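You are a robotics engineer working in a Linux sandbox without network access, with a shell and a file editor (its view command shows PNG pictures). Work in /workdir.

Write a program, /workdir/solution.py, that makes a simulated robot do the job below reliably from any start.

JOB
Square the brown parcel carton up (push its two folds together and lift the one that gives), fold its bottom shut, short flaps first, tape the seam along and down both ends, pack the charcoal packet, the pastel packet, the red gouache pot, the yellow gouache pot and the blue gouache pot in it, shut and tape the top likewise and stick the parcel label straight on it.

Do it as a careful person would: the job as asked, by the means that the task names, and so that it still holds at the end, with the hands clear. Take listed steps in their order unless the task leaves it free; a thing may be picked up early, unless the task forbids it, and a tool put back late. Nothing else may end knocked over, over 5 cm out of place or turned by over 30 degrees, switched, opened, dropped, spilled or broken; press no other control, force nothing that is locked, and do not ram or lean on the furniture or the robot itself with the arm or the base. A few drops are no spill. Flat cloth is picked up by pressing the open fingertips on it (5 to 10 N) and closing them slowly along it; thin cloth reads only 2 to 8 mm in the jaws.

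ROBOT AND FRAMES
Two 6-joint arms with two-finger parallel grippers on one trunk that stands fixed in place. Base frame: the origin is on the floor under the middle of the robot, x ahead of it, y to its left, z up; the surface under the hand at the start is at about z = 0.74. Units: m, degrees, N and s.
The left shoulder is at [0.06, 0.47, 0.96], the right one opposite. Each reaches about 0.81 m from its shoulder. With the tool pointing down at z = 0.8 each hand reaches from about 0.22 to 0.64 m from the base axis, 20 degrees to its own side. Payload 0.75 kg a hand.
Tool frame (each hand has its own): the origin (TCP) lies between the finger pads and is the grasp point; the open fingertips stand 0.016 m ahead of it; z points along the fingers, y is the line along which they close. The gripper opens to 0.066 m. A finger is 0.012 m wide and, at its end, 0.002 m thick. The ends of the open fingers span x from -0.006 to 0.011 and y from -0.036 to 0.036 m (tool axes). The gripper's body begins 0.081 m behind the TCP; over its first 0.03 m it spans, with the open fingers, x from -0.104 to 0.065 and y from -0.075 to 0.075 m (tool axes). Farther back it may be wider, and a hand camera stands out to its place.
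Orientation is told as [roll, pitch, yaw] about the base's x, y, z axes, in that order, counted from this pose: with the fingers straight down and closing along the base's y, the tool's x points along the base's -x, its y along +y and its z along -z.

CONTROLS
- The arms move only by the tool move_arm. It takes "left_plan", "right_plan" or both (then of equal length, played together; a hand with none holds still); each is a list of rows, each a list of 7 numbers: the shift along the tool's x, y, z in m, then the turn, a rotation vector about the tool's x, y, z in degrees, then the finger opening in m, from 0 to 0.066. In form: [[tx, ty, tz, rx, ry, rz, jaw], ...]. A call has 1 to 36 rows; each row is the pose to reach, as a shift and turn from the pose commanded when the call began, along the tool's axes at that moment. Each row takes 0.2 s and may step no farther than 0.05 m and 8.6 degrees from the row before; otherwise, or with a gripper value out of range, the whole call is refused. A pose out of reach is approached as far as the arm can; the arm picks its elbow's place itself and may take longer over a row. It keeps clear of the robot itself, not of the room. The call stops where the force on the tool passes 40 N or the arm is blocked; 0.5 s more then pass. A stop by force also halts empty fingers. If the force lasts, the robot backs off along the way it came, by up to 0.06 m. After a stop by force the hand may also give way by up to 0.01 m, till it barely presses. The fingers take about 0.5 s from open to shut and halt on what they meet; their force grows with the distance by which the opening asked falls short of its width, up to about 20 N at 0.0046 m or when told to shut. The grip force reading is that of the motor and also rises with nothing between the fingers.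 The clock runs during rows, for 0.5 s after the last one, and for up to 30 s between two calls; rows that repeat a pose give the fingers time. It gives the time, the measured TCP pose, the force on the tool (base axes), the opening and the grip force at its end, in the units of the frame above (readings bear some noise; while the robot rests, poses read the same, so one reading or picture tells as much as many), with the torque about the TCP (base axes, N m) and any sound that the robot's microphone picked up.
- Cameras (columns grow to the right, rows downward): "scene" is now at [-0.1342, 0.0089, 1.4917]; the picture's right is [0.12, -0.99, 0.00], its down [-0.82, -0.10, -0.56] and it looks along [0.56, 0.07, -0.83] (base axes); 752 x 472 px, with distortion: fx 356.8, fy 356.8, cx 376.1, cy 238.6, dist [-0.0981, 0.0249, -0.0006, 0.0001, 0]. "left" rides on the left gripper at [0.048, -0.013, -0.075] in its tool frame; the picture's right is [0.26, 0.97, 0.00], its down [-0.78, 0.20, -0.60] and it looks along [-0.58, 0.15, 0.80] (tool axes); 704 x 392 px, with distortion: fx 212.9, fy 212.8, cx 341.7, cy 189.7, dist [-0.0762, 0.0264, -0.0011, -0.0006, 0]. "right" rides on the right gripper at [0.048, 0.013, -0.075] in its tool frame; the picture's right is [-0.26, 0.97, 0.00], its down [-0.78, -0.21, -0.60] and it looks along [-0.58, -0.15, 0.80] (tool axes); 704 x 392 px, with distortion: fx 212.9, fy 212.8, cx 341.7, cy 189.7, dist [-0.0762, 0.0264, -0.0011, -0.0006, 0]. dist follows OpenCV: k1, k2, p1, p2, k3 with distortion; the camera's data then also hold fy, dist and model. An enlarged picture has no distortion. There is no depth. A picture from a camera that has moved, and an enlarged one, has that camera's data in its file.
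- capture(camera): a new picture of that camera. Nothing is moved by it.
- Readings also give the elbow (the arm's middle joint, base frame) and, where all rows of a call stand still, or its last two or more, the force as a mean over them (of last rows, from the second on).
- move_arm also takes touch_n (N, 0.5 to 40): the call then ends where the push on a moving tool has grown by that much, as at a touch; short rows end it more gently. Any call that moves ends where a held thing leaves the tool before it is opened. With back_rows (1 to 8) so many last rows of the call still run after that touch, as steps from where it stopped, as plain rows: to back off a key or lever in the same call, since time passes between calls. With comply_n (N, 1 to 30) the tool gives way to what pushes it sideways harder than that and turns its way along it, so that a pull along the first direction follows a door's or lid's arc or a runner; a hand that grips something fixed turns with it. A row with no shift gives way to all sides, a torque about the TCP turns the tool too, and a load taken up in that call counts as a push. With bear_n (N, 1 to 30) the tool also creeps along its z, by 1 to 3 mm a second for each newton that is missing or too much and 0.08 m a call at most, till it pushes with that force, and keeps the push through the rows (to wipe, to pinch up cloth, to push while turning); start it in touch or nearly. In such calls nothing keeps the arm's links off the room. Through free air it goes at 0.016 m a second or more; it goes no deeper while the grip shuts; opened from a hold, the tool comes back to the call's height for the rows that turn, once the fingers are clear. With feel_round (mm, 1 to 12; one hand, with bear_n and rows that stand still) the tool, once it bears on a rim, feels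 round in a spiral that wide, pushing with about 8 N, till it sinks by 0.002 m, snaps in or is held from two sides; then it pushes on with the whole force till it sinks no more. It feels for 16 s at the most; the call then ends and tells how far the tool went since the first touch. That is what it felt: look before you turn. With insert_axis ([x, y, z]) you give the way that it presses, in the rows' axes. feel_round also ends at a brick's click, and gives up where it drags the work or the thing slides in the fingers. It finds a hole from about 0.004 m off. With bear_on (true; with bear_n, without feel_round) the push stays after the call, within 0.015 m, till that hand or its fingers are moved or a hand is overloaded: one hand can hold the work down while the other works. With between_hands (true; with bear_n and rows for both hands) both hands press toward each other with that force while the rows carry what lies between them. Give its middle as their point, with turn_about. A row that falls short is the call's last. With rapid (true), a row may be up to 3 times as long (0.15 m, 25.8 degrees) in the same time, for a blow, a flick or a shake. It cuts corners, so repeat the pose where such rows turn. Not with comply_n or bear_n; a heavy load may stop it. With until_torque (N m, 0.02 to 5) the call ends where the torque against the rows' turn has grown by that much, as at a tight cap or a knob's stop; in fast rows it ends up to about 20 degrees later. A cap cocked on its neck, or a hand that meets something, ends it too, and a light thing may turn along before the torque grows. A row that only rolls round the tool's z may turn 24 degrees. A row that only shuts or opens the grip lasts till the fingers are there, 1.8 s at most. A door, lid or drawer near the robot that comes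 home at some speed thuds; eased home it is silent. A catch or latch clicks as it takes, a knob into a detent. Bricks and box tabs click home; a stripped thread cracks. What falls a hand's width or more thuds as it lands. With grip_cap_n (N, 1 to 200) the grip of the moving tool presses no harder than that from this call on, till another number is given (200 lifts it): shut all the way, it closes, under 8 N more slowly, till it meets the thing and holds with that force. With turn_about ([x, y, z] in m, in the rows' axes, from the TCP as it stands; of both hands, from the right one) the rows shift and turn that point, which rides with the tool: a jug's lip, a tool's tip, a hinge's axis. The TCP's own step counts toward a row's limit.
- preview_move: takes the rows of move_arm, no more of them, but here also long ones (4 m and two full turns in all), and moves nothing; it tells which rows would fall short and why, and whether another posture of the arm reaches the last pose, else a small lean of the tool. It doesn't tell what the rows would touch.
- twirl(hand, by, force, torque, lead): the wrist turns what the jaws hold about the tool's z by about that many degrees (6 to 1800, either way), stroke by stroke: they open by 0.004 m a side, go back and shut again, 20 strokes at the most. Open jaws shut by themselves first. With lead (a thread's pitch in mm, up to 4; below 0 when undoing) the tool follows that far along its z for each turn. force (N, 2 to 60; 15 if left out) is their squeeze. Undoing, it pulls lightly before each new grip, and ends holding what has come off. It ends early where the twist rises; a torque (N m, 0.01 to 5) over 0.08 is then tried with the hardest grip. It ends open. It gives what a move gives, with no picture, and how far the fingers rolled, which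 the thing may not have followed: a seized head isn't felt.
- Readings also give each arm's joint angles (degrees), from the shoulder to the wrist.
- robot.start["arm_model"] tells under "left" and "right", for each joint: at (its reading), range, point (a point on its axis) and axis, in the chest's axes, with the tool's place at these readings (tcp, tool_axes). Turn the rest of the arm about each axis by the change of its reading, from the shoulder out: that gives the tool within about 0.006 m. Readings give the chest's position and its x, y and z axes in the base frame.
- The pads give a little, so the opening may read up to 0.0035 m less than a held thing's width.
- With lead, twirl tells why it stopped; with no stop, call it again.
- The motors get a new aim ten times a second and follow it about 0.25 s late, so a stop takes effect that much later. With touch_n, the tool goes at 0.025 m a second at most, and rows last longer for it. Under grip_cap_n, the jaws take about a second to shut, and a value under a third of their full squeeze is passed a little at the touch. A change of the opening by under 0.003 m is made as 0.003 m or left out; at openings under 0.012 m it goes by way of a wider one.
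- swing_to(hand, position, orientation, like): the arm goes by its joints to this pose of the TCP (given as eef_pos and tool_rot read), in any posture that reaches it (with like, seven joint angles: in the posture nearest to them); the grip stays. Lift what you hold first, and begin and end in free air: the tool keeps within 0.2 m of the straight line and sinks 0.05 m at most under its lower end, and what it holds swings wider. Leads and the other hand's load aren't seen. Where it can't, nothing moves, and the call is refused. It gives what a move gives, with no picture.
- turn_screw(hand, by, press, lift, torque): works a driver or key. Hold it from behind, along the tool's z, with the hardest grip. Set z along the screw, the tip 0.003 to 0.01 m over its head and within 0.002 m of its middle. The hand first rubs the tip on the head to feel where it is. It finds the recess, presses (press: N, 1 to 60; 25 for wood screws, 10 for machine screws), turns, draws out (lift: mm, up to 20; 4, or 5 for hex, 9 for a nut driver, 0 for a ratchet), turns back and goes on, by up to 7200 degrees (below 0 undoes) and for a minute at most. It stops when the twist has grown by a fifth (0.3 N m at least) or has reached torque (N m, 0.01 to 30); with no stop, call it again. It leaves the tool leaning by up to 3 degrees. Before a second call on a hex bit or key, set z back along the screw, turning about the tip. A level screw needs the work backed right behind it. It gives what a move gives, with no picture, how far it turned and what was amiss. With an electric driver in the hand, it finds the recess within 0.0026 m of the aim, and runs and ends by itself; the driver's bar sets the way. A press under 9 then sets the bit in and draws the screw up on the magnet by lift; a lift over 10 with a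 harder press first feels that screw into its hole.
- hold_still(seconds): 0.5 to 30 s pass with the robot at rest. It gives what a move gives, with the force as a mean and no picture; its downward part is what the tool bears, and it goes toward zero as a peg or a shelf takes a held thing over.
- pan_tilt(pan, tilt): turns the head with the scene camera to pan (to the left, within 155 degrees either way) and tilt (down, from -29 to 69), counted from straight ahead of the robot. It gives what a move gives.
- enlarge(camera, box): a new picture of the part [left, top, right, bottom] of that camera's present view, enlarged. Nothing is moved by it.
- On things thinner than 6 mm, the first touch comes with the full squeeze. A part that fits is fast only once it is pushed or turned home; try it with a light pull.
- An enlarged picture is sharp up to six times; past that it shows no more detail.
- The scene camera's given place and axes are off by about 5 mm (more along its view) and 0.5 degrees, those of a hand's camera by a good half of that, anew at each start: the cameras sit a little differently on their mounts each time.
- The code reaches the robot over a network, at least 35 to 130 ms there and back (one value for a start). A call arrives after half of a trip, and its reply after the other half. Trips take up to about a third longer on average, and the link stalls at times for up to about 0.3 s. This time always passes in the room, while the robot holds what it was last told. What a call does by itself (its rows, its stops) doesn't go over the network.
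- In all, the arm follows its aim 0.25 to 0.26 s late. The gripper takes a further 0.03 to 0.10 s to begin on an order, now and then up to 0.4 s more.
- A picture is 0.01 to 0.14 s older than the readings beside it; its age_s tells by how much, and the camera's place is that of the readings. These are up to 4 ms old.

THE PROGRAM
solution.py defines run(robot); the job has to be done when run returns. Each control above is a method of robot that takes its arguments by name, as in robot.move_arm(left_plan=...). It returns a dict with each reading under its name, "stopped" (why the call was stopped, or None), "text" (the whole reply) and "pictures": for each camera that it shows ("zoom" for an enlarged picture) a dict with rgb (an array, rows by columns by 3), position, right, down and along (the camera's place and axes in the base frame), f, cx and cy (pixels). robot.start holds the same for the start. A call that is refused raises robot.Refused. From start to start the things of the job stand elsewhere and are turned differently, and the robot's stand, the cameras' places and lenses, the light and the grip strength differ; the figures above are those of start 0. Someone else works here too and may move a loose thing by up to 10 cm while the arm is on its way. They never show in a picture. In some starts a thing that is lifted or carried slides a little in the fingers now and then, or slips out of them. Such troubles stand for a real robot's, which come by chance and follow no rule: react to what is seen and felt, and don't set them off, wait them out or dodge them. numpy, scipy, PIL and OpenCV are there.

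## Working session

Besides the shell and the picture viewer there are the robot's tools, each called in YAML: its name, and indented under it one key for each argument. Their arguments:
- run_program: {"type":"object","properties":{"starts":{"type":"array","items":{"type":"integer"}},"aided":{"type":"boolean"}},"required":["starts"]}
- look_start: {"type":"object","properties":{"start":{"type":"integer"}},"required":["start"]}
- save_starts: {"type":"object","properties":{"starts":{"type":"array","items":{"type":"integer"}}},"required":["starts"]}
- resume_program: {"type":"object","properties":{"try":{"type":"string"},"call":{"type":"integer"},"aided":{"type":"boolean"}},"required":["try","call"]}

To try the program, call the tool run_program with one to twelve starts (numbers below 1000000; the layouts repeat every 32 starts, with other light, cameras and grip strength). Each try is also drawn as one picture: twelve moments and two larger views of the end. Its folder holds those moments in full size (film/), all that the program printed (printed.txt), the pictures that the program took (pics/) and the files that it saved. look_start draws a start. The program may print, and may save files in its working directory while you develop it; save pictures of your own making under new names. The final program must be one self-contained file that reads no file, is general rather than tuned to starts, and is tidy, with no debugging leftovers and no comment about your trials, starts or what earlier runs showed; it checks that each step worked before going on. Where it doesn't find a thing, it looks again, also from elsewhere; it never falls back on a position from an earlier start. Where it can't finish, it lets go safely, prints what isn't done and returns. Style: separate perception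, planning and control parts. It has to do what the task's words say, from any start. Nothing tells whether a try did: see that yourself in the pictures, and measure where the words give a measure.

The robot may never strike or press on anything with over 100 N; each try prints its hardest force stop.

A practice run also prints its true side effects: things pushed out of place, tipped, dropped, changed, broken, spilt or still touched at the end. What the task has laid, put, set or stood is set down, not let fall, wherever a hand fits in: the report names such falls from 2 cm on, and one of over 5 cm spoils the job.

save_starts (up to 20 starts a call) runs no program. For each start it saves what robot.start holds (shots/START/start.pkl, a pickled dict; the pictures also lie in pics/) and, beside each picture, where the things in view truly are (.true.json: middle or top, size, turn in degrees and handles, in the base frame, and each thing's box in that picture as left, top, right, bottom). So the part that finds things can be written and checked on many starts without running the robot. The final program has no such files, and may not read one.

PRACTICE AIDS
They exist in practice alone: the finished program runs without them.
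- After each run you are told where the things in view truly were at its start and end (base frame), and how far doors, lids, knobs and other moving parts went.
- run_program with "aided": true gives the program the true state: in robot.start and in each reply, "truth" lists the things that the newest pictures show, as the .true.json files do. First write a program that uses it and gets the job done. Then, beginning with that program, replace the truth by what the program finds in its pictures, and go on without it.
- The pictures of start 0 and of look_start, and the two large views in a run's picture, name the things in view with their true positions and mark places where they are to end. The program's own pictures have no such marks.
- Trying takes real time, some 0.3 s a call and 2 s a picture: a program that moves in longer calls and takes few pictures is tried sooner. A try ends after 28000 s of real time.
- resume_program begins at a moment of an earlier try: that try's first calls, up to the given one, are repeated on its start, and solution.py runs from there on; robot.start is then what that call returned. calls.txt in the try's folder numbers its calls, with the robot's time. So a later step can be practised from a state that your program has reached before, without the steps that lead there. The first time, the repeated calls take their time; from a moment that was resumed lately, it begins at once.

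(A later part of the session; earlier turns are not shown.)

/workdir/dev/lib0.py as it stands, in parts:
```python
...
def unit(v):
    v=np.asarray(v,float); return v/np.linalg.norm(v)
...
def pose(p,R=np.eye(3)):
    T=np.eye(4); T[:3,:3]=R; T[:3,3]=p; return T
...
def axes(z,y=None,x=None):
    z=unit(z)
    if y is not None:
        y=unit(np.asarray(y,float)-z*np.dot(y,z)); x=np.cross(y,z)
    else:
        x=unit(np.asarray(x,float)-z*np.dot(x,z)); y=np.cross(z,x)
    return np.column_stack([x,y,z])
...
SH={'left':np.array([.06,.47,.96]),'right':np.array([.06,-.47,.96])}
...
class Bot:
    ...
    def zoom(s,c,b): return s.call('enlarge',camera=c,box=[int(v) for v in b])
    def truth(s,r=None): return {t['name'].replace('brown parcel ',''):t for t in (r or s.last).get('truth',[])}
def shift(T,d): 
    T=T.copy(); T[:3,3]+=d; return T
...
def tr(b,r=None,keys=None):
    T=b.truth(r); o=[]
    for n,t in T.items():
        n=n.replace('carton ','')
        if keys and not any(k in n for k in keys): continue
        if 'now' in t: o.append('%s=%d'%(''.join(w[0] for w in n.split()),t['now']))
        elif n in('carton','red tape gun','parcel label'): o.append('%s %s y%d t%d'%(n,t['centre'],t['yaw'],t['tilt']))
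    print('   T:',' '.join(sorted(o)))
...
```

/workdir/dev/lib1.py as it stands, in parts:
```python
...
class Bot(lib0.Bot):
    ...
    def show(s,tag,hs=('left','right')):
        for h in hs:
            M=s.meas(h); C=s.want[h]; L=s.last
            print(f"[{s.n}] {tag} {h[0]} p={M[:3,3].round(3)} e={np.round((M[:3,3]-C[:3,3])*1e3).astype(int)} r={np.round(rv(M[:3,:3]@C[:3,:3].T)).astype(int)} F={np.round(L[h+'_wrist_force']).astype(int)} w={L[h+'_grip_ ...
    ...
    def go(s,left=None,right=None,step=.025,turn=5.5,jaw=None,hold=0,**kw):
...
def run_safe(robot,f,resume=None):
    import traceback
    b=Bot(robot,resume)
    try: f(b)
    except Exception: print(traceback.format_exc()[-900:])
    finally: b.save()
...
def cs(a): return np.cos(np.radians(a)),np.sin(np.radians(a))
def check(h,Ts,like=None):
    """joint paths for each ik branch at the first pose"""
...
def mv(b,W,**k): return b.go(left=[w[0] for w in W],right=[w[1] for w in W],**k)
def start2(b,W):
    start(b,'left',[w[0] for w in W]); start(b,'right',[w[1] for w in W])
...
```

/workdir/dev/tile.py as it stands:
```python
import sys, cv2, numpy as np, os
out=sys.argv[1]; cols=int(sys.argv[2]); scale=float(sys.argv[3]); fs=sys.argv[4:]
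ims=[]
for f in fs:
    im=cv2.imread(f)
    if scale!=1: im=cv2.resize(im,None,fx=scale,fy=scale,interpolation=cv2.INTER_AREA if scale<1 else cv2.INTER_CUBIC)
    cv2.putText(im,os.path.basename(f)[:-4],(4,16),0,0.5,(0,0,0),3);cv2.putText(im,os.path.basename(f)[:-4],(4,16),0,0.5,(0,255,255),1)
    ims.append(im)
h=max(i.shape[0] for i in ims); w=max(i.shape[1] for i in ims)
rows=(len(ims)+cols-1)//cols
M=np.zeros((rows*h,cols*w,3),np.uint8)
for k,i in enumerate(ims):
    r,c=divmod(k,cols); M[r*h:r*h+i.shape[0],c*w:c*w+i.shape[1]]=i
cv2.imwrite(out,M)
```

```bash
cd /workdir; cat dev/lib0.py; cat dev/lib1.py; cat dev/last.sh
```

```text
import numpy as np, pickle, os, time, copy
from scipy.spatial.transform import Rotation as Rot
def unit(v):
    v=np.asarray(v,float); return v/np.linalg.norm(v)
def rot(axis,deg): return Rot.from_rotvec(unit(axis)*np.radians(deg)).as_matrix()
X,Y,Z=np.eye(3)
DOWN=np.diag([-1.,1.,-1.])
def pose(p,R=np.eye(3)):
    T=np.eye(4); T[:3,:3]=R; T[:3,3]=p; return T
def inv(T): return pose(-T[:3,:3].T@T[:3,3],T[:3,:3].T)
def rpy2R(r): return Rot.from_euler('xyz',r,degrees=True).as_matrix()@DOWN
def R2rpy(R): return Rot.from_matrix(R@DOWN).as_euler('xyz',degrees=True)
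def rv(R): return np.degrees(Rot.from_matrix(R).as_rotvec())
def axes(z,y=None,x=None):
    z=unit(z)
    if y is not None:
        y=unit(np.asarray(y,float)-z*np.dot(y,z)); x=np.cross(y,z)
    else:
        x=unit(np.asarray(x,float)-z*np.dot(x,z)); y=np.cross(z,x)
    return np.column_stack([x,y,z])
def blend(A,B,s):
    return pose(A[:3,3]*(1-s)+B[:3,3]*s, A[:3,:3]@Rot.from_rotvec(s*Rot.from_matrix(A[:3,:3].T@B[:3,:3]).as_rotvec()).as_matrix())
SH={'left':np.array([.06,.47,.96]),'right':np.array([.06,-.47,.96])}
SG={'left':-1,'right':1}
LO=np.array([-175,-104,2,-175,-105,-175.]); HI=np.array([175,70,178,175,126,175.])
FWD=np.column_stack([-Z,Y,X])
def fk(side,q,full=False):
    s=SG[side]
    R1=rot(Z,s*q[0]); R2=R1@rot(Y,q[1]); e=SH[side]+R2@[.06,0,.3]
    R3=R2@rot(Y,q[2]-90); w=e+R3@[.3,0,0]; R4=R3@rot(X,s*q[3]); R5=R4@rot(Y,q[4]); R6=R5@rot(X,s*q[5])
    T=pose(w+R6@[.2,0,0],R6@FWD)
    if full: return T,[SH[side],SH[side],e,e,w,w],[s*Z,R1@Y,R1@Y,s*R3@X,R4@Y,s*R5@X]
    return T
def ik_all(side,T):
    s=SG[side]; w=T[:3,3]-.2*T[:3,2]-SH[side]
    a=np.degrees(np.arctan2(w[1],w[0])); r=np.hypot(w[0],w[1]); d=np.hypot(r,w[2]); L=np.hypot(.06,.3)
    c=(L*L+d*d-.09)/(2*L*d)
    if abs(c)>1: return []
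    up=np.degrees(np.arctan2(w[2],r)+np.arccos(c)); q2=np.degrees(np.arctan2(.3,.06))-up
    e=L*np.array([np.cos(np.radians(up)),np.sin(np.radians(up))])
    dn=-np.degrees(np.arctan2(w[2]-e[1],r-e[0])); q3=dn-q2+90
    M=(rot(Z,a)@rot(Y,dn)).T@T[:3,:3]@FWD.T
    u,v,t=Rot.from_matrix(M).as_euler('XYX',degrees=True)
    wr=lambda x:(x+180)%360-180
    return [np.array([s*a,q2,q3,s*u,v,s*t]),np.array([s*a,q2,q3,s*wr(u+180),-v,s*wr(t+180)])]
def ik(side,T,like):
    c=[q for q in ik_all(side,T) if (q>=LO).all() and (q<=HI).all()]
    return min(c,key=lambda q:np.abs(q-like).sum()) if c else None
np.set_printoptions(precision=4,suppress=True,linewidth=170)
class Bot:
    def __init__(s,robot,resume=None):
        import sys; sys.stdout=open('out.txt','w',buffering=1)
        s.r=robot; s.last=robot.start; s.n=0; s.log=[]; s.snap={}; s.mem={}
        if resume:
            import glob
            s.snap=pickle.load(open(glob.glob('/workdir/runs/%03d_*/snap.pkl'%resume[0])[0],'rb')); s.n=resume[1]
            s.cmd,s.jaw,s.mem,s.last=copy.deepcopy(s.snap[s.n]); return
        s.cmd={h:s.meas(h) for h in SH}; s.jaw={h:min(.066,s.last[h+'_grip_width']) for h in SH}
    def meas(s,h): return pose(s.last[h+'_eef_pos'],rpy2R(s.last[h+'_tool_rot']))
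    def q(s,h): return np.delete(np.array(s.last[h+'_joint angles']),2)
    def call(s,name,**kw):
        s.keep(); t=time.time(); r=getattr(s.r,name)(**kw); s.n+=1
        if 'left_eef_pos' in r: s.last=r
        s.log.append((name,kw,{k:v for k,v in r.items() if k!='pictures'},{h:s.cmd[h].copy() for h in SH},time.time()-t))
        return r
    def keep(s): s.snap[s.n]=copy.deepcopy((s.cmd,s.jaw,s.mem,{k:v for k,v in s.last.items() if k!='pictures'}))
    def save(s):
        s.keep(); pickle.dump(s.snap,open('snap.pkl','wb'))
        pickle.dump(s.log,open('log.pkl','wb'))
        pickle.dump(dict(cmd=s.cmd,jaw=s.jaw,n=s.n,mem=getattr(s,'mem',None)),open('state.pkl','wb'))
    def load(s,run):
        d=pickle.load(open('/workdir/runs/%s/state.pkl'%run,'rb')); s.cmd=d['cmd']; s.jaw=d['jaw']; s.mem=d['mem']
    def show(s,tag,hs=('left','right')):
        for h in hs:
            M=s.meas(h); C=s.cmd[h]; L=s.last
            print(f"[{s.n}] t={L['t']} {tag} {h[0]} p={M[:3,3]} e={np.round((M[:3,3]-C[:3,3])*1e3,1)} er={np.round(rv(M[:3,:3]@C[:3,:3].T),1)} F={L[h+'_wrist_force']} w={L[h+'_grip_width']} g={L[h+'_grip_force']} q={s.q(h).round(0)}", 'S' if L['stopped'] else '')
    def swing(s,h,T,like=None):
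        q=ik(h,T,s.q(h) if like is None else like)
        r=s.call('swing_to',hand=h,position=T[:3,3].tolist(),orientation=R2rpy(T[:3,:3]).tolist(),like=np.insert(q,2,0).tolist())
        s.cmd[h]=T.copy(); return r
    def go(s,left=None,right=None,step=.025,turn=6,jaw=None,hold=0,**kw):
        """waypoint lists (equal length) of commanded poses"""
        W={h:([v] if isinstance(v,np.ndarray) else list(v)) for h,v in (('left',left),('right',right)) if v is not None}
        for h,j in (jaw or {}).items():
            s.jaw[h]=j
            if h not in W: W[h]=[s.cmd[h]]*(max([len(v) for v in W.values()] or [1]))
        P={h:[] for h in W}; cur={h:s.cmd[h] for h in W}
        for k in range(len(next(iter(W.values())))):
            n=1
            for h in W:
                D=inv(cur[h])@W[h][k]
                n=max(n,int(np.ceil(np.linalg.norm(D[:3,3])/step-1e-6)),int(np.ceil(np.linalg.norm(rv(D[:3,:3]))/turn-1e-6)))
            for h in W:
                P[h]+=[blend(cur[h],W[h][k],(i+1)/n) for i in range(n)]; cur[h]=W[h][k]
        for h in W: P[h]+=[P[h][-1]]*hold
        N=len(next(iter(P.values()))); parts=int(np.ceil(N/36)); sz=int(np.ceil(N/parts))
        for a in range(0,N,sz):
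            args={}
            for h in W:
                I=inv(s.cmd[h]); rows=[]
                for T in P[h][a:a+sz]:
                    D=I@T; rows.append([*map(float,D[:3,3]),*map(float,rv(D[:3,:3])),float(s.jaw[h])])
                args[h+'_plan']=rows
            r=s.call('move_arm',**args,**kw)
            for h in W: s.cmd[h]=P[h][a:a+sz][-1]
            if r['stopped']:
                print('STOP',r['stopped'][:110])
                for h in W: s.cmd[h]=s.meas(h)
                break
        return r
    def grip(s,h,w,**kw): return s.go(jaw={h:w},hold=3,**kw)
    def cap(s,c): return s.call('capture',camera=c)
    def zoom(s,c,b): return s.call('enlarge',camera=c,box=[int(v) for v in b])
    def truth(s,r=None): return {t['name'].replace('brown parcel ',''):t for t in (r or s.last).get('truth',[])}
def shift(T,d): 
    T=T.copy(); T[:3,3]+=d; return T
def project(c,P):
    P=np.atleast_2d(P)-c['position']; z=P@c['along']; x=P@c['right']/z; y=P@c['down']/z
    if 'dist' in c:
        k1,k2,p1,p2,k3=c['dist']; r=x*x+y*y; g=1+k1*r+k2*r*r+k3*r**3
        x,y=x*g+2*p1*x*y+p2*(r+2*x*x),y*g+p1*(r+2*y*y)+2*p2*x*y
    return np.column_stack([c['f']*x+c['cx'],c.get('fy',c['f'])*y+c['cy']])
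def rays(c,uv):
    import cv2
    uv=np.atleast_2d(np.asarray(uv,float)); K=np.array([[c['f'],0,c['cx']],[0,c.get('fy',c['f']),c['cy']],[0,0,1]])
    n=cv2.undistortPointsIter(uv.reshape(-1,1,2),K,np.asarray(c.get('dist',np.zeros(5)),float),None,None,(3,40,1e-8)).reshape(-1,2)
    return n[:,:1]*c['right']+n[:,1:]*c['down']+c['along']
def onz(c,uv,z):
    d=rays(c,uv); return c['position']+d*((z-c['position'][2])/d[:,2:])
def loadcam(path):
    import json,cv2
    c={k:(np.array(v) if isinstance(v,list) else v) for k,v in json.load(open(path+'.json')).items()}
    c['rgb']=cv2.imread(path+'.png')[:,:,::-1].copy(); return c
def tr(b,r=None,keys=None):
    T=b.truth(r); o=[]
    for n,t in T.items():
        n=n.replace('carton ','')
        if keys and not any(k in n for k in keys): continue
        if 'now' in t: o.append('%s=%d'%(''.join(w[0] for w in n.split()),t['now']))
        elif n in('carton','red tape gun','parcel label'): o.append('%s %s y%d t%d'%(n,t['centre'],t['yaw'],t['tilt']))
    print('   T:',' '.join(sorted(o)))
def settle(b,n=2,**goal):
    for i in range(n):
        W={}
        for h,G in goal.items():
            M=b.meas(h); C=b.cmd[h]
            W[h]=pose(C[:3,3]+G[:3,3]-M[:3,3],G[:3,:3]@M[:3,:3].T@C[:3,:3])
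        b.go(**W)
def at(P,R,ahead=.016,off=(0,0)): return pose(np.asarray(P)-R@[off[0],off[1],ahead],R)
def aim(d,elev,flip=False):
    z=unit(d)*np.cos(np.radians(elev))-Z*np.sin(np.radians(elev)); y=np.cross(Z,d)
    return axes(z,y=-y if flip else y)
from lib0 import *
import lib0
def levers(h,q):
    T,P,A=fk(h,q,True); e,w=P[2],P[4]; t=T[:3,3]; A=np.array(A); P=np.array(P)
    m=lambda p:-np.cross(A,p-P)[:,2]
    return .8*m(.5*(P[0]+e))*[1,1,0,0,0,0]+.7*m(.5*(e+w))*[1,1,1,0,0,0]+m(w+.45*(t-w))
def jac(h,q):
    T,P,A=fk(h,q,True); return np.array([np.r_[np.cross(a,T[:3,3]-p),a] for p,a in zip(P,A)]).T
def play(h,q):
    g=levers(h,q)
    return g*[0,-1.56,-.57,-4.76,-2.75,0]+[0,-.13,-.15,0,0,0], np.array([.17,.64,.18,.17,.25,.17])+abs(g)*[0,.46,.61,0,0,0]
class Bot(lib0.Bot):
    def __init__(s,robot,resume=None):
        super().__init__(robot,resume)
        if not resume:
            s.mem['want']={h:s.meas(h) for h in SH}; s.mem['lean']={h:np.zeros(6) for h in SH}; s.mem['qw']={h:s.q(h) for h in SH}; s.mem['trim']={h:np.zeros(6) for h in SH}
        s.want,s.lean,s.qw,s.trim=(s.mem[k] for k in('want','lean','qw','trim'))
    def show(s,tag,hs=('left','right')):
        for h in hs:
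            M=s.meas(h); C=s.want[h]; L=s.last
            print(f"[{s.n}] {tag} {h[0]} p={M[:3,3].round(3)} e={np.round((M[:3,3]-C[:3,3])*1e3).astype(int)} r={np.round(rv(M[:3,:3]@C[:3,:3].T)).astype(int)} F={np.round(L[h+'_wrist_force']).astype(int)} w={L[h+'_grip_width']*1e3:.1f} g={L[h+'_grip_force']:.0f} q={s.q(h).round().astype(int)}", 'S' if L['stopped'] else '')
    def resync(s,h):
        s.cmd[h]=s.meas(h); s.want[h]=s.meas(h); q=ik(h,s.meas(h),s.q(h)); s.qw[h]=s.q(h) if q is None else q; s.lean[h]=np.zeros(6)
    def swing(s,h,T,like=None):
        q=ik(h,T,s.q(h) if like is None else like); assert q is not None,('no ik',h,T)
        ln=np.clip((q-s.q(h))/3,-1,1); sag,bb=play(h,q); qc=q+sag+bb*ln+s.trim[h]; C=fk(h,qc)
        r=s.call('swing_to',hand=h,position=C[:3,3].tolist(),orientation=R2rpy(C[:3,:3]).tolist(),like=np.insert(qc,2,0).tolist())
        s.cmd[h]=C; s.want[h]=T.copy(); s.qw[h]=q; s.lean[h]=ln
        if r['stopped']: print('STOP',r['stopped'][:110]); s.resync(h)
        return r
    def go(s,left=None,right=None,step=.025,turn=5.5,jaw=None,hold=0,**kw):
        W={h:([v] if isinstance(v,np.ndarray) else list(v)) for h,v in (('left',left),('right',right)) if v is not None}
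        n0=max([len(v) for v in W.values()] or [1])
        for h,j in (jaw or {}).items():
            s.jaw[h]=j
            if h not in W: W[h]=[s.want[h]]*n0
        P={h:[] for h in W}; cur={h:s.want[h] for h in W}
        for k in range(n0):
            n=1
            for h in W:
                D=inv(cur[h])@W[h][k]
                n=max(n,int(np.ceil(np.linalg.norm(D[:3,3])/step-1e-6)),int(np.ceil(np.linalg.norm(rv(D[:3,:3]))/turn-1e-6)))
            for h in W:
                P[h]+=[blend(cur[h],W[h][k],(i+1)/n) for i in range(n)]; cur[h]=W[h][k]
        S={}
        for h in W:
            q,ln,S[h]=s.qw[h],s.lean[h],[]
            for T in P[h]+[P[h][-1]]*hold:
                qn=ik(h,T,q); assert qn is not None,('no ik',h,T,ik_all(h,T))
                if abs(qn-q).max()>30: print('JUMP',h,q,qn)
                ln=np.clip(ln+(qn-q)/.12,-1,1); q=qn; sag,bb=play(h,q)
                S[h].append((T,q,ln,fk(h,q+sag+bb*ln+s.trim[h])))
        N=len(next(iter(S.values()))); parts=int(np.ceil(N/36)); sz=int(np.ceil(N/parts))
        for a in range(0,N,sz):
            args={}
            for h in W:
                I=inv(s.cmd[h]); rows=[]
                for st in S[h][a:a+sz]:
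                    D=I@st[3]; rows.append([*map(float,D[:3,3]),*map(float,rv(D[:3,:3])),float(s.jaw[h])])
                args[h+'_plan']=rows
            r=s.call('move_arm',**args,**kw)
            for h in W: s.want[h],s.qw[h],s.lean[h],s.cmd[h]=S[h][a:a+sz][-1]
            if r['stopped']:
                print('STOP',r['stopped'][:150])
                for h in W: s.resync(h)
                break
        return r
    def fix(s,*hs):
        """take the remaining error as a load and trim it out"""
        for h in hs:
            q=ik(h,s.meas(h),s.qw[h]); s.trim[h]=s.trim[h]+(s.qw[h]-q)
        return s.go(**{h:s.want[h] for h in hs})
def tip(P,R):
    """pose whose fingertips' middle is at P"""
    return pose(np.asarray(P)-R@[.0025,0,.016],R)
def run_safe(robot,f,resume=None):
    import traceback
    b=Bot(robot,resume)
    try: f(b)
    except Exception: print(traceback.format_exc()[-900:])
    finally: b.save()
def gunH(beta): return pose([-.052,-.0155,-.004],rot(Y,-beta)@DOWN)
def use(P,d,psi,beta=40):
    a=np.cross(Z,d); h=np.cos(np.radians(psi))*d+np.sin(np.radians(psi))*Z; R=np.column_stack([-h,np.cross(a,-h),a])
    return pose(np.array(P)-R@[.1415,-.0505,0],R)@gunH(beta)
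def gt(b,beta=40):
    t=b.truth().get('red tape gun')
    if t is None: return
    P=b.meas('right')@inv(gunH(beta))
    print('   gun t%d'%(t['tilt']),'err c',((np.array(t['centre'])-P[:3,3])*1e3).round(),'h',((np.array(t['handles'][0])-(P@[-.094,-.016,0,1])[:3])*1e3).round())
def vee(d,elev,side=1):
    """tool along d pitched down by elev, jaws closing in the vertical plane; side=+1: tool +y is the upper finger"""
    z=unit(d)*np.cos(np.radians(elev))-Z*np.sin(np.radians(elev)); return axes(z,y=side*(Z+1e-3*unit(d)))
def pt(P,R,loc): return pose(np.asarray(P)-R@np.asarray(loc,float),R)
def cs(a): return np.cos(np.radians(a)),np.sin(np.radians(a))
def check(h,Ts,like=None):
    """joint paths for each ik branch at the first pose"""
    out=[]
    for q in ik_all(h,Ts[0]):
        if not((q>=LO).all() and (q<=HI).all()): continue
        Q=[q]
        for A,B in zip(Ts[:-1],Ts[1:]):
            for s in np.linspace(0,1,6)[1:]:
                n=ik(h,blend(A,B,s),Q[-1]) if Q[-1] is not None else None
                Q.append(n)
        if any(x is None for x in Q): out.append((1e3,q,None)); continue
        Q=np.array(Q); out.append((abs(np.diff(Q,axis=0)).max() if len(Q)>1 else 0,q,Q))
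    return sorted(out,key=lambda o:o[0])
def wallhand(F,sgn,tilt,pre,half=.124,da=0.,flip=False,ax=0):
    """two fingertips on the wall at sgn*half along frame axis ax; closing along frame z; tilt>0: hand comes from +(other axis)"""
    n=sgn*F[:3,ax]; v=F[:3,1-ax]; c,s=cs(tilt); z=-(c*n+s*v); x=-(c*v-s*n)
    R=axes(z,x=-x if flip else x)
    return tip(F[:3,3]+n*(half-pre+.0085*abs(s))+da*F[:3,2],R)
def start(b,h,Ts,pre=None):
    """swing to the first pose in the wrist branch that suits the whole path"""
    c=check(h,Ts); assert c and c[0][0]<25,(h,[(x[0],x[1]) for x in c])
    good=[x for x in c if x[0]<max(12,c[0][0]+3)]; q=min(good,key=lambda x:abs(x[1]-b.q(h)).sum())[1]
    return b.swing(h,Ts[0],like=q)
def mv(b,W,**k): return b.go(left=[w[0] for w in W],right=[w[1] for w in W],**k)
def start2(b,W):
    start(b,'left',[w[0] for w in W]); start(b,'right',[w[1] for w in W])
K=['wall','carton']
#!/bin/bash
# usage: last.sh [cols scale]  -> prints out.txt of newest run, tiles its pictures into dev/a.png
cd /workdir; R=$(ls -d runs/[0-9]* | sort -t/ -k2 -n | tail -1); echo $R; cut -c1-${W:-175} $R/out.txt | grep -E "${G:-.}"; tail -5 $R/printed.txt 2>/dev/null
F=$(ls $R/pics/*.png | grep -v '/000_' | grep -E "${PIC:-.}"); [ -n "$F" ] && python3 dev/tile.py dev/a.png ${1:-3} ${2:-0.66} $F
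```

```bash
cd /workdir
cat runs/022_start3/out.txt | cut -c1-260; cat runs/022_start3/calls.txt | tail -16 | cut -c1-150; ls runs/022_start3 runs/022_start3/pics; cat runs/017_start3/solution.py; cat runs/021_start3/solution.py
```

```text
[22] at l p=[0.247 0.078 0.83 ] e=[ 1 -2  2] r=[0 0 0] F=[ 0 -4  3] w=50.0 g=0 q=[ 82  31 102 132 -61 -67] 
[22] at r p=[ 0.262 -0.164  0.827] e=[-1 -1 -1] r=[0 0 0] F=[-4 -7  4] w=50.0 g=0 q=[ 75  14 134 -76  36 140] 
[24] pinch l p=[0.249 0.081 0.827] e=[ 2  1 -1] r=[0 0 0] F=[0 3 5] w=3.2 g=8 q=[ 82  31 103 132 -61 -67] 
[24] pinch r p=[ 0.264 -0.162  0.826] e=[ 1  1 -2] r=[1 0 0] F=[-1 -3  4] w=3.2 g=8 q=[ 74  15 134 -78  36 141] 
   T: bw=97 carton [0.367, -0.029, 0.742] y-84 t1 lw=82 rw=82
[25] up l p=[0.336 0.148 1.017] e=[-2  0 -3] r=[0 0 0] F=[  5 -11   0] w=3.2 g=8 q=[ 67   7  98 139 -73 -86] 
[25] up r p=[ 0.401 -0.088  1.02 ] e=[0 0 0] r=[0 0 0] F=[-5 -8 -2] w=3.2 g=7 q=[ 58  12  92 -34  51  59] 
   T: bw=88 carton [0.473, 0.05, 0.928] y-74 t3 lw=91 rw=91
   T: bw=89 carton [0.43, 0.041, 0.894] y-75 t26 lw=90 rw=90
[28] down l p=[0.338 0.148 0.984] e=[0 0 0] r=[0 0 0] F=[ 2 -3  4] w=3.2 g=7 q=[  57   10   94  162  -71 -103] 
[28] down r p=[ 0.402 -0.088  0.985] e=[1 0 1] r=[0 0 0] F=[1 2 5] w=3.2 g=7 q=[ 52  22  76 -12  68  40] 
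   T: bw=89 carton [0.43, 0.04, 0.858] y-75 t26 lw=90 rw=90
   T: bbf=0 btf=0 bw=90 carton [0.495, 0.052, 0.742] y-75 t0 lbf=0 ltf=0 lw=90 parcel label [0.424, -0.48, 0.815] y-74 t0 rbf=0 rtf=0 rw=90
carton {'centre': [0.495, 0.052, 0.742], 'size': [0.24, 0.101, 0.004], 'yaw': -75.0}
carton back bottom flap {'centre': [0.404, 0.028, 0.916], 'pivot': [0.446, 0.039, 0.915]}
carton right bottom flap {'centre': [0.44, -0.089, 0.829], 'pivot': [0.482, -0.078, 0.829]}
carton left bottom flap {'centre': [0.376, 0.146, 0.829], 'pivot': [0.418, 0.158, 0.829]}
carton back wall {'centre': [0.495, 0.052, 0.915], 'pivot': [0.526, -0.064, 0.913]}
carton left wall {'centre': [0.463, 0.17, 0.829], 'pivot': [0.463, 0.168, 0.914]}
carton right wall {'centre': [0.527, -0.065, 0.829], 'pivot': [0.526, -0.064, 0.743]}
carton back top flap {'centre': [0.585, 0.077, 0.915], 'pivot': [0.544, 0.066, 0.915]}
carton left top flap {'centre': [0.55, 0.193, 0.829], 'pivot': [0.508, 0.182, 0.829]}
carton right top flap {'centre': [0.613, -0.042, 0.829], 'pivot': [0.572, -0.053, 0.829]}
16 55.2 s move_arm
17 56.9 s move_arm
18 57.0 s enlarge
19 59.0 s move_arm
20 62.1 s swing_to
21 64.8 s swing_to
22 66.8 s move_arm
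23 66.8 s enlarge
24 71.8 s move_arm
25 76.0 s move_arm
26 76.0 s enlarge
27 77.8 s move_arm
28 79.0 s move_arm
29 80.9 s move_arm
30 82.1 s move_arm
31 82.1 s enlarge
runs/022_start3:
calls.txt
film
film.png
log.pkl
out.txt
pics
printed.txt
snap.pkl
solution.py
state.pkl

runs/022_start3/pics:
026_zoom.json
026_zoom.png
032_zoom.json
032_zoom.png
036_zoom.json
036_zoom.png
042_zoom.json
042_zoom.png
import sys; sys.path.insert(0,'/workdir/dev')
from lib1 import *
K=['wall','carton']
def main(b):
    t=b.truth()['carton']; C=np.array(t['centre']); C[2]=.74; u=np.array([*cs(t['yaw']),0]); A=C-.12*u; M=C+.12*u
    off=dict(left=0,right=0)
    def sl(th): return .15*(1-cs(th)[0])*u
    def right(th,pre=0.):
        c,s=cs(th); e=np.interp(th,[10,60],[75,45]); R=vee(-u,e); w=c*u+s*Z; H=M+sl(th)+off['right']*u+.004*Z
        return pt(H+.17*w-.001*Z-pre*unit(.24*u+.17*w),R,[.0025,-.033,.016])
    def left(th,pre=0.):
        e=np.interp(th,[40,88],[80,43]); R=aim(u,e); h=.003+.015*cs(e)[0]
        return pt(A+sl(th)+h*Z+u*(off['left']+pre+np.interp(th,[30,55,90],[0,.001,-.004])),R,[-.006,0,.016])
    b.swing('left',shift(left(2,-.015),.05*Z)); b.swing('right',shift(right(2,-.012),.05*Z),like=np.array([41,34,103,39,33,4]))
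    b.go(left=left(2,-.015),right=right(2,-.012),step=.015,hold=1)
    b.go(left=left(2,.014),right=right(2,.012),step=.01,hold=1); b.show('pre'); tr(b,keys=K)
    assert (b.meas('right')-b.want['right'])[1,3]<-.005
    off.update(left=(b.meas('left')-left(2))[:3,3]@u,right=(b.meas('right')-right(2))[:3,3]@u); print(off)
    pre=lambda a:np.interp(a,[35,90],[.011,.007])
    for ths in ([2,5,8,12],[16,20,25,30],[35,40,45,50],[55,60,65,70],[75,80,85,90]):
        b.go(left=[left(a,pre(a)) for a in ths],right=[right(a,pre(a)) for a in ths]); b.show('th%d'%ths[-1]); tr(b,keys=K)
    b.zoom('scene',[250,120,510,320])
    ths=range(85,44,-5); pre=lambda a:np.interp(a,[50,90],[0,.007])
    b.go(left=[left(a,pre(a)) for a in ths],right=[right(a,pre(a)) for a in ths]); tr(b,keys=K)
    b.go(left=shift(b.want['left'],-.02*u+.02*Z),right=shift(b.want['right'],.03*u+.02*Z)); tr(b,keys=K)
    b.zoom('scene',[250,120,510,320])
def run(robot): run_safe(robot,main)
import sys; sys.path.insert(0,'/workdir/dev')
from lib1 import *
K=['wall','carton']
def main(b):
    t=dict(yaw=-85); C=np.array([.348,.133,0]); C[2]=.74; u=np.array([*cs(t['yaw']),0]); A=C-.12*u; M=C+.12*u
    off=dict(left=0,right=0)
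    def sl(th): return .15*(1-cs(th)[0])*u
    def right(th,pre=0.):
        c,s=cs(th); e=np.interp(th,[10,60],[75,45]); R=vee(-u,e); w=c*u+s*Z; H=M+sl(th)+off['right']*u+.004*Z
        return pt(H+.17*w-.001*Z-pre*unit(.24*u+.17*w),R,[.0025,-.033,.016])
    def left(th,pre=0.):
        e=np.interp(th,[40,88],[80,43]); R=aim(u,e); h=.003+.015*cs(e)[0]
        return pt(A+sl(th)+h*Z+u*(off['left']+pre+np.interp(th,[30,55,90],[0,.001,-.004])),R,[-.006,0,.016])
    lr=np.array([.0025,-.033,.016,1]); ll=np.array([-.006,0,.016,1])
    H=M+sl(90)+.004*Z
    def both(th,pre):
        c,s=cs(th-90); Bp=H+.17*Z; Ap=H+.24*(-c*u+s*Z)+.013*Z-.004*u; d=unit(Bp-Ap)
        return pt(Ap+pre*d,aim(u,np.interp(th,[90,120],[43,25])),ll[:3]),pt(Bp-pre*d,vee(-u,np.interp(th,[90,140],[45,25])),lr[:3])
    def go(ths,pre=.005):
        W=[both(a,pre) for a in ths]; b.go(left=[w[0] for w in W],right=[w[1] for w in W],step=.015); tr(b,keys=K)
    b.call('hold_still',seconds=30); tr(b,keys=K)
    go(range(130,109,-5),.003); go(range(105,84,-5),.001)
    b.go(left=shift(b.want['left'],-.04*u+.04*Z),right=shift(b.want['right'],.05*u+.01*Z),step=.01); b.zoom('scene',[230,100,510,320]); tr(b,keys=K)
    T=b.truth(); t=T['carton']; u=np.array([*cs(t['yaw']),0]); th=T['carton left wall']['now']
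    c=np.array(t['centre'])+.002*Z+.085*(cs(th)[0]*u+cs(th)[1]*Z)
    F=pose(c,np.column_stack([u,Z,np.cross(u,Z)]))   # z of frame -> bottom flaps
    def hands(F,tilt,pre): return wallhand(F,-1,tilt,pre),wallhand(F,1,tilt,pre)
    def mv(W,**k): b.go(left=[w[0] for w in W],right=[w[1] for w in W],**k)
    l,r=hands(F,30,-.03); b.go(left=l,jaw=dict(left=.056,right=.056)); b.swing('right',shift(r,.07*Z)); b.go(right=r); b.show('ready')
    mv([hands(F,30,.008)],step=.012); b.show('squeeze'); tr(b,keys=K)
    def G(s):
        R=rot(Z,(-65-t['yaw'])*s)@rot(u,ROLL*90*s)@F[:3,:3]; return pose(np.array([.37,.04,.92]),R)
    ROLL=1 if (rot(u,90)@F[:3,2])[2]>0 else -1
    mv([hands(shift(F,.05*Z),25,.008),hands(G(0),15,.008)],step=.02); b.show('lift'); tr(b,keys=K)
    mv([hands(G(s),15-30*s,.008) for s in np.linspace(0,1,10)[1:]],step=.02); b.show('rolled'); tr(b,keys=K)
    b.zoom('scene',[230,60,510,320])
    E=G(1); E[2,3]=.74+.135-.002
    mv([hands(E,-15,.008)],step=.012); b.show('down'); tr(b,keys=K)
    mv([hands(E,-15,-.03)],step=.012); b.zoom('scene',[230,60,510,320]); tr(b)
def run(robot): run_safe(robot,main,(20,13))
```

View /workdir/start0/pics/000_scene.png

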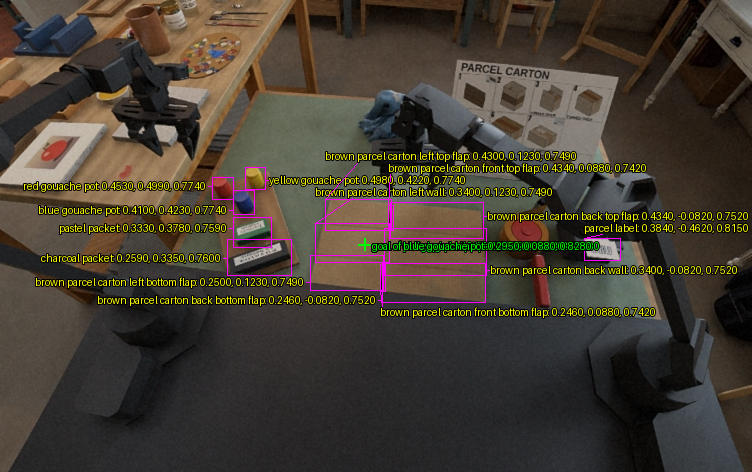

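```bash
cd /workdir; cat > dev/s1.py <<'E'
from lib1 import *
def grab(c,u,a,w,e,dw,back=0,flip=False):
    z=cs(e)[0]*a-cs(e)[1]*w; R=axes(z,y=np.cross(w,a)*(-1 if flip else 1))
    return [pose(c-.112*a+dw*w+s*.122*u-back*z,R) for s in(-1,1)]
def frame(yaw,r):
    u=np.array([*cs(yaw),0]); a=np.cross(Z,u); c,s=cs(r); return u,c*a-s*Z,c*Z+s*a
def body(T):
    P=np.array([[x,y,z] for x in(-.104,.065) for y in(-.075,.075) for z in(-.081,-.111)]+[[x,y,-.2] for x in(-.05,.05) for y in(-.05,.05)])
    return P@T[:3,:3].T+T[:3,3]
for e0 in(25,35,45):
  for G,y1 in(((.33,0),-90),((.36,0),-90),((.40,0),-90),((.36,0),-65)):
    o=[]
    for C,y0 in(((.36,-.02),-86),((.42,-.02),-90),((.33,-.02),-105),((.36,-.02),-68)):
        c=np.array([*C,.829]); g=np.array([*G,.877]); m=np.array([.42,0,.93])
        W=[grab(c,*frame(y0,0),e0,.035,.06),grab(c,*frame(y0,0),e0,.035),grab(m,*frame(-90,0),e0,.035),grab((m+g)/2+.02*Z,*frame((y1-90)/2,45),e0,.035),grab(g+.03*Z,*frame(y1,90),e0,.035),grab(g,*frame(y1,90),e0,.035),grab(g,*frame(y1,90),e0,.035,.05)]
        r=[check(h,[w[i] for w in W]) for i,h in enumerate(SH)]
        P=np.vstack([body(T) for w in W[:2] for T in w]); P=P[P[:,0]<.19]
        o.append((*[int(x[0][0]) if x else -1 for x in r],round(P[:,2].min(),3) if len(P) else 9))
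    print(e0,G,y1,o)
E
cd dev; python3 s1.py
```

```text
25 (0.33, 0) -90 [(13, 13, np.float64(0.839)), (13, 13, np.float64(0.852)), (13, 13, np.float64(0.839)), (13, 13, np.float64(0.839))]
25 (0.36, 0) -90 [(1000, 1000, np.float64(0.839)), (1000, 1000, np.float64(0.852)), (1000, 1000, np.float64(0.839)), (1000, 1000, np.float64(0.839))]
25 (0.4, 0) -90 [(1000, 1000, np.float64(0.839)), (1000, 1000, np.float64(0.852)), (1000, 1000, np.float64(0.839)), (1000, 1000, np.float64(0.839))]
25 (0.36, 0) -65 [(12, 1000, np.float64(0.839)), (12, 1000, np.float64(0.852)), (12, 1000, np.float64(0.839)), (12, 1000, np.float64(0.839))]
35 (0.33, 0) -90 [(1000, 1000, np.float64(0.857)), (1000, 1000, np.float64(0.874)), (1000, 1000, np.float64(0.857)), (1000, 1000, np.float64(0.857))]
35 (0.36, 0) -90 [(1000, 1000, np.float64(0.857)), (1000, 1000, np.float64(0.874)), (1000, 1000, np.float64(0.857)), (1000, 1000, np.float64(0.857))]
35 (0.4, 0) -90 [(1000, 1000, np.float64(0.857)), (1000, 1000, np.float64(0.874)), (1000, 1000, np.float64(0.857)), (1000, 1000, np.float64(0.857))]
35 (0.36, 0) -65 [(12, 1000, np.float64(0.857)), (12, 1000, np.float64(0.874)), (12, 1000, np.float64(0.857)), (12, 1000, np.float64(0.857))]
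45 (0.33, 0) -90 [(1000, 1000, np.float64(0.875)), (1000, 1000, np.float64(0.897)), (1000, 1000, np.float64(0.875)), (1000, 1000, np.float64(0.875))]
45 (0.36, 0) -90 [(1000, 1000, np.float64(0.875)), (1000, 1000, np.float64(0.897)), (1000, 1000, np.float64(0.875)), (1000, 1000, np.float64(0.875))]
45 (0.4, 0) -90 [(1000, 1000, np.float64(0.875)), (1000, 1000, np.float64(0.897)), (1000, 1000, np.float64(0.875)), (1000, 1000, np.float64(0.875))]
45 (0.36, 0) -65 [(13, 1000, np.float64(0.875)), (13, 1000, np.float64(0.897)), (13, 1000, np.float64(0.875)), (13, 1000, np.float64(0.875))]
```

```bash
cd /workdir; cat >> dev/lib1.py <<'E'
def frame(yaw,r):
    u=np.array([*cs(yaw),0]); a=np.cross(Z,u); c,s=cs(r); return u,c*a-s*Z,c*Z+s*a
def grab(c,u,a,w,e,dw,bend=0,back=0,depth=.062):
    """pinch both short bottom flaps, bent outward by bend"""
    o=[]
    for s in(-1,1):
        f=-cs(bend)[0]*a+cs(bend)[1]*s*u; z=-cs(e)[0]*f-cs(e)[1]*w
        o.append(pose(c-.047*a+s*.122*u+depth*f+dw*w-back*z,axes(z,y=np.cross(w,-f))))
    return o
E
cat > dev/s1.py <<'E'
from lib1 import *
def body(T):
    P=np.array([[x,y,z] for x in(-.104,.065) for y in(-.075,.075) for z in(-.081,-.111)]+[[x,y,-.2] for x in(-.05,.05) for y in(-.05,.05)])
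    return P@T[:3,:3].T+T[:3,3]
for e0,dw,bend in((25,.04,20),(30,.03,25),(20,.05,15),(35,.03,30)):
  for G,y1 in(((.33,0),-90),((.36,0),-90),((.40,0),-90),((.36,0),-65)):
    o=[]
    for C,y0 in(((.36,-.02),-86),((.42,-.02),-90),((.33,-.02),-105),((.36,-.02),-68)):
        c=np.array([*C,.829]); g=np.array([*G,.877]); m=np.array([.42,0,.93])
        W=[grab(c,*frame(y0,0),e0,dw,0,.06),grab(c,*frame(y0,0),e0,dw),grab(m,*frame(-90,0),e0,dw,bend),grab((m+g)/2+.02*Z,*frame((y1-90)/2,45),e0,dw,bend),grab(g+.03*Z,*frame(y1,90),e0,dw,bend),grab(g,*frame(y1,90),e0,dw,bend),grab(g,*frame(y1,90),e0,dw,bend,.05)]
        r=[check(h,[w[i] for w in W]) for i,h in enumerate(SH)]
        P=np.vstack([body(T) for w in W[:2] for T in w]); P=P[P[:,0]<.19]
        o.append((*[int(x[0][0]) if x else -1 for x in r],float(round(P[:,2].min(),3)) if len(P) else 9))
    print(e0,dw,bend,G,y1,o)
E
cd dev; python3 s1.py
```

```text
25 0.04 20 (0.33, 0) -90 [(22, 22, 0.844), (22, 22, 0.857), (22, 22, 0.844), (22, 22, 0.844)]
25 0.04 20 (0.36, 0) -90 [(23, 23, 0.844), (23, 23, 0.857), (23, 23, 0.844), (23, 23, 0.844)]
25 0.04 20 (0.4, 0) -90 [(24, 24, 0.844), (24, 24, 0.857), (24, 24, 0.844), (24, 24, 0.844)]
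25 0.04 20 (0.36, 0) -65 [(19, 1000, 0.844), (19, 1000, 0.857), (19, 1000, 0.844), (19, 1000, 0.844)]
30 0.03 25 (0.33, 0) -90 [(28, 28, 0.843), (28, 28, 0.858), (28, 28, 0.843), (28, 28, 0.843)]
30 0.03 25 (0.36, 0) -90 [(29, 29, 0.843), (29, 29, 0.858), (29, 29, 0.843), (29, 29, 0.843)]
30 0.03 25 (0.4, 0) -90 [(30, 30, 0.843), (30, 30, 0.858), (30, 30, 0.843), (30, 30, 0.843)]
30 0.03 25 (0.36, 0) -65 [(23, 1000, 0.843), (23, 1000, 0.858), (23, 1000, 0.843), (23, 1000, 0.843)]
20 0.05 15 (0.33, 0) -90 [(19, 19, 0.846), (19, 19, 0.856), (19, 19, 0.846), (19, 19, 0.846)]
20 0.05 15 (0.36, 0) -90 [(19, 19, 0.846), (19, 19, 0.856), (19, 19, 0.846), (19, 19, 0.846)]
20 0.05 15 (0.4, 0) -90 [(20, 20, 0.846), (20, 20, 0.856), (20, 20, 0.846), (20, 20, 0.846)]
20 0.05 15 (0.36, 0) -65 [(16, 1000, 0.846), (16, 1000, 0.856), (16, 1000, 0.846), (16, 1000, 0.846)]
35 0.03 30 (0.33, 0) -90 [(33, 33, 0.852), (33, 33, 0.869), (33, 33, 0.852), (33, 33, 0.852)]
35 0.03 30 (0.36, 0) -90 [(33, 33, 0.852), (33, 33, 0.869), (33, 33, 0.852), (33, 33, 0.852)]
35 0.03 30 (0.4, 0) -90 [(34, 34, 0.852), (34, 34, 0.869), (34, 34, 0.852), (34, 34, 0.852)]
35 0.03 30 (0.36, 0) -65 [(30, 1000, 0.852), (30, 1000, 0.869), (30, 1000, 0.852), (30, 1000, 0.852)]
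```

```bash
cd /workdir; cat >> dev/lib1.py <<'E'
def box(b):
    T=b.truth(); l,r=(np.array(T['carton %s wall'%s]['centre']) for s in('left','right')); u=unit((r-l)*[1,1,0])
    return (l+r)/2,u,np.cross(Z,u)
def yawof(u): return np.degrees(np.arctan2(u[1],u[0]))
KF=['wall','carton','flap']
E
cat > solution.py <<'E'
import sys; sys.path.insert(0,'/workdir/dev')
from lib1 import *
def main(b):
    c,u,a=box(b); y0=yawof(u); e0,dw,bend=15,.03,10; g=np.array([.35,0,.876]); m=np.array([.45,0.02,.93])
    b.go(left=shift(b.want['left'],[-.1,.05,.03]),right=shift(b.want['right'],[-.1,-.05,.03]))
    W0=[grab(c+.04*Z,*frame(y0,0),e0,dw,0,.09),grab(c,*frame(y0,0),e0,dw,0,.06),grab(c,*frame(y0,0),e0,dw)]
    W1=[grab(c+.05*Z,*frame(y0,0),e0,dw),grab(m,*frame(-90,0),e0,dw,bend),grab((m+g)/2+.025*Z,*frame(-90,45),e0,dw,bend),grab(g+.03*Z,*frame(-90,90),e0,dw,bend)]
    W2=[grab(g,*frame(-90,90),e0,dw,bend)]
    start2(b,W0+W1+W2); mv(b,W0[1:],jaw=dict(left=.05,right=.05)); b.show('at')
    b.go(jaw=dict(left=0,right=0),hold=6,grip_cap_n=8); b.show('pinch')
    mv(b,W1,step=.02,turn=4,hold=2); b.show('up'); tr(b,keys=K); b.zoom('scene',[230,60,510,320])
    mv(b,W2,step=.012); b.show('down'); tr(b,keys=K)
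    b.go(jaw=dict(left=.05,right=.05),hold=3); mv(b,[grab(g,*frame(-90,90),e0,dw,bend,.05)]); b.zoom('scene',[230,60,510,320]); tr(b)
    c,u,a=box(b); y0=yawof(u); g=np.array([.35,-.03,.877]); print(c,y0)
    W0=[grab(c,*frame(y0,90),-15,0,0,.06),grab(c,*frame(y0,90),-15,0)]
    W1=[grab(c+.02*Z,*frame(y0,90),-15,0),grab(g+.02*Z,*frame(-45,90),-15,0),grab(g-.001*Z,*frame(-45,90),-15,0)]
    mv(b,W0); b.go(jaw=dict(left=0,right=0),hold=6); mv(b,W1,step=.015,turn=4); b.show('turned')
    b.go(jaw=dict(left=.05,right=.05),hold=3); mv(b,[grab(g,*frame(-45,90),-15,0,0,.06)]); b.zoom('scene',[230,60,510,320]); tr(b)
def run(robot): run_safe(robot,main,(22,31))
E
```

```text
(no output)
```

resume_program:
  try: "022_start3"
  call: 31
  aided: true

```text
start 3: the program ran to its end; ended at 125 s after 17 calls; force stops 0; side effects: none; picture: runs/023_start3/film.png
truly, at the start (base frame, m): brown parcel carton middle [0.348, 0.133, 0.742], turned -85.0 degrees; charcoal packet middle [0.249, 0.374, 0.76], turned 102.0 degrees; brown parcel carton inside top [0.303, 0.129, 0.828], turned -85.0 degrees; pastel packet middle [0.332, 0.392, 0.759], turned 102.0 degrees; red gouache pot middle [0.484, 0.471, 0.774], turned 102.0 degrees; yellow gouache pot middle [0.503, 0.383, 0.774], turned 102.0 degrees; blue gouache pot middle [0.42, 0.411, 0.774], turned 102.0 degrees; parcel label middle [0.424, -0.48, 0.815], turned -74.0 degrees; label feeder middle [0.449, -0.473, 0.777], turned -74.0 degrees; red tape gun middle [0.353, -0.305, 0.769], turned 6.0 degrees; parcel goods board middle [0.371, 0.4, 0.744], turned 102.0 degrees; brown parcel carton left top flap middle [0.434, 0.176, 0.749], turned to 0.0 degrees (shut 90.0, open 0.0);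 carton leaflet middle [0.718, -0.321, 0.873], turned -86.0 degrees; small canvas middle [0.63, 0.72, 0.869], turned -3.0 degrees; brown parcel carton left wall middle [0.345, 0.168, 0.749], turned to 2.0 degrees (shut 90.0, open 0.0); brown parcel carton front top flap middle [0.441, 0.141, 0.742], turned to 0.0 degrees (shut 90.0, open 0.0)
truly, at the end (base frame, m): brown parcel carton middle [0.29, -0.098, 0.876], turned -46.0 degrees; charcoal packet middle [0.249, 0.374, 0.76], turned 102.0 degrees; brown parcel carton inside top [0.353, -0.038, 0.921], turned -46.0 degrees; pastel packet middle [0.332, 0.392, 0.759], turned 102.0 degrees; red gouache pot middle [0.484, 0.471, 0.774], turned 102.0 degrees; yellow gouache pot middle [0.503, 0.383, 0.774], turned 102.0 degrees; blue gouache pot middle [0.42, 0.411, 0.774], turned 102.0 degrees; parcel label middle [0.424, -0.48, 0.815], turned -74.0 degrees; brown parcel carton right bottom flap middle [0.436, -0.125, 0.966], turned to -0.5 degrees (shut 90.0, open 0.0); brown parcel carton left bottom flap middle [0.267, 0.052, 0.966], turned to -0.5 degrees (shut 90.0, open 0.0); brown parcel carton front bottom flap middle [0.291, -0.097, 0.97], turned to 1.1 degrees (shut 90.0, open 0.0); brown parcel carton right wall middle [0.436, -0.124, 0.876], turned to 90.8 degrees (shut 90.0, open 0.0); brown parcel carton left wall middle [0.267, 0.051, 0.876], turned to 90.8 degrees (shut 90.0, open 0.0); brown parcel carton back bottom flap middle [0.414, 0.025, 0.97], turned to -0.7 degrees (shut 90.0, open 0.0); brown parcel carton back wall middle [0.413, 0.025, 0.876], turned to 89.2 degrees (shut 90.0, open 0.0); brown parcel carton right top flap middle [0.436, -0.124, 0.787], turned to 0.1 degrees (shut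 90.0, open 0.0)
truly, parts that move: brown parcel carton left top flap turns from 90 (shut) to 0 (open) degrees: 0 at the start, 0 to 0 on the way, -0 at the end; brown parcel carton left wall turns from 90 (shut) to 0 (open) degrees: 2 at the start, 2 to 92 on the way, 90.8 at the end; brown parcel carton front top flap turns from 90 (shut) to 0 (open) degrees: 0 at the start, 0 to 0 on the way, 0 at the end; brown parcel carton left bottom flap turns from 90 (shut) to 0 (open) degrees: 0 at the start, -7.6 to 0.7 on the way, -0.5 at the end; brown parcel carton back wall turns from 90 (shut) to 0 (open) degrees: 97.4 at the start, 88 to 98.2 on the way, 89.2 at the end; brown parcel carton right wall turns from 90 (shut) to 0 (open) degrees: 82.6 at the start, 81.8 to 92 on the way, 90.8 at the end; brown parcel carton back top flap turns from 90 (shut) to 0 (open) degrees: 0 at the start, 0 to 0.3 on the way, 0.3 at the end; brown parcel carton right top flap turns from 90 (shut) to 0 (open) degrees: -0 at the start, -0 to 0.1 on the way, 0.1 at the end
```

```bash
cd /workdir; W=220 dev/last.sh 3 0.6
```

```text
runs/023_start3
[35] at l p=[0.357 0.141 0.861] e=[-1  0  2] r=[0 0 0] F=[-1  3  4] w=50.0 g=0 q=[ 74  37 109 -82  77 145] 
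[35] at r p=[ 0.421 -0.094  0.859] e=[-1  0  0] r=[0 0 0] F=[-6 -7  5] w=50.0 g=0 q=[  62   35  115 -122   56  154] 
[36] pinch l p=[0.36  0.142 0.859] e=[2 1 0] r=[0 0 0] F=[-1  5  6] w=3.2 g=8 q=[ 73  38 109 -82  77 145] 
[36] pinch r p=[ 0.425 -0.095  0.859] e=[ 3 -1  0] r=[0 0 0] F=[-2 -4  4] w=3.2 g=8 q=[  61   35  115 -123   56  154] 
[37] up l p=[0.377 0.129 1.015] e=[-3 -4  1] r=[-1  0 -1] F=[-13   6  -5] w=3.2 g=7 q=[40 25 66 18 94 38] 
[37] up r p=[ 0.378 -0.13   1.014] e=[-2  3 -1] r=[0 0 0] F=[-13  -7  -7] w=3.2 g=8 q=[40 25 66 18 95 38] 
   T: bw=89 carton [0.25, -0.007, 0.913] y-89 t94 lw=90 rw=90
[39] down l p=[0.378 0.128 0.992] e=[-2 -5  8] r=[-1  0 -1] F=[ 5 -7 14] w=3.5 g=8 q=[40 25 70 18 90 37] 
[39] down r p=[ 0.379 -0.132  0.985] e=[-1  1  1] r=[0 0 0] F=[2 4 5] w=3.5 g=8 q=[39 25 71 18 89 37] 
   T: bw=92 carton [0.256, -0.004, 0.88] y-89 t91 lw=88 rw=88
   T: bbf=0 bw=91 carton [0.255, -0.009, 0.876] y-88 t90 fbf=1 lbf=-1 ltf=0 lw=88 parcel label [0.424, -0.48, 0.815] y-74 t0 rbf=0 rw=88
[ 0.3425 -0.0085  0.876 ] -87.87890360333856
[45] turned l p=[0.264 0.056 0.987] e=[0 0 2] r=[0 0 0] F=[ 1 -2  4] w=3.2 g=8 q=[ 70  25  70 -13  91 114] 
[45] turned r p=[ 0.437 -0.118  0.985] e=[ 1 -1  0] r=[0 0 0] F=[2 2 5] w=3.2 g=7 q=[43 22 76  1 68 -2] 
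   T: bbf=0 bw=89 carton [0.29, -0.098, 0.876] y-46 t90 fbf=1 lbf=0 lw=90 parcel label [0.424, -0.48, 0.815] y-74 t0 rbf=0 rtf=0 rw=90
```

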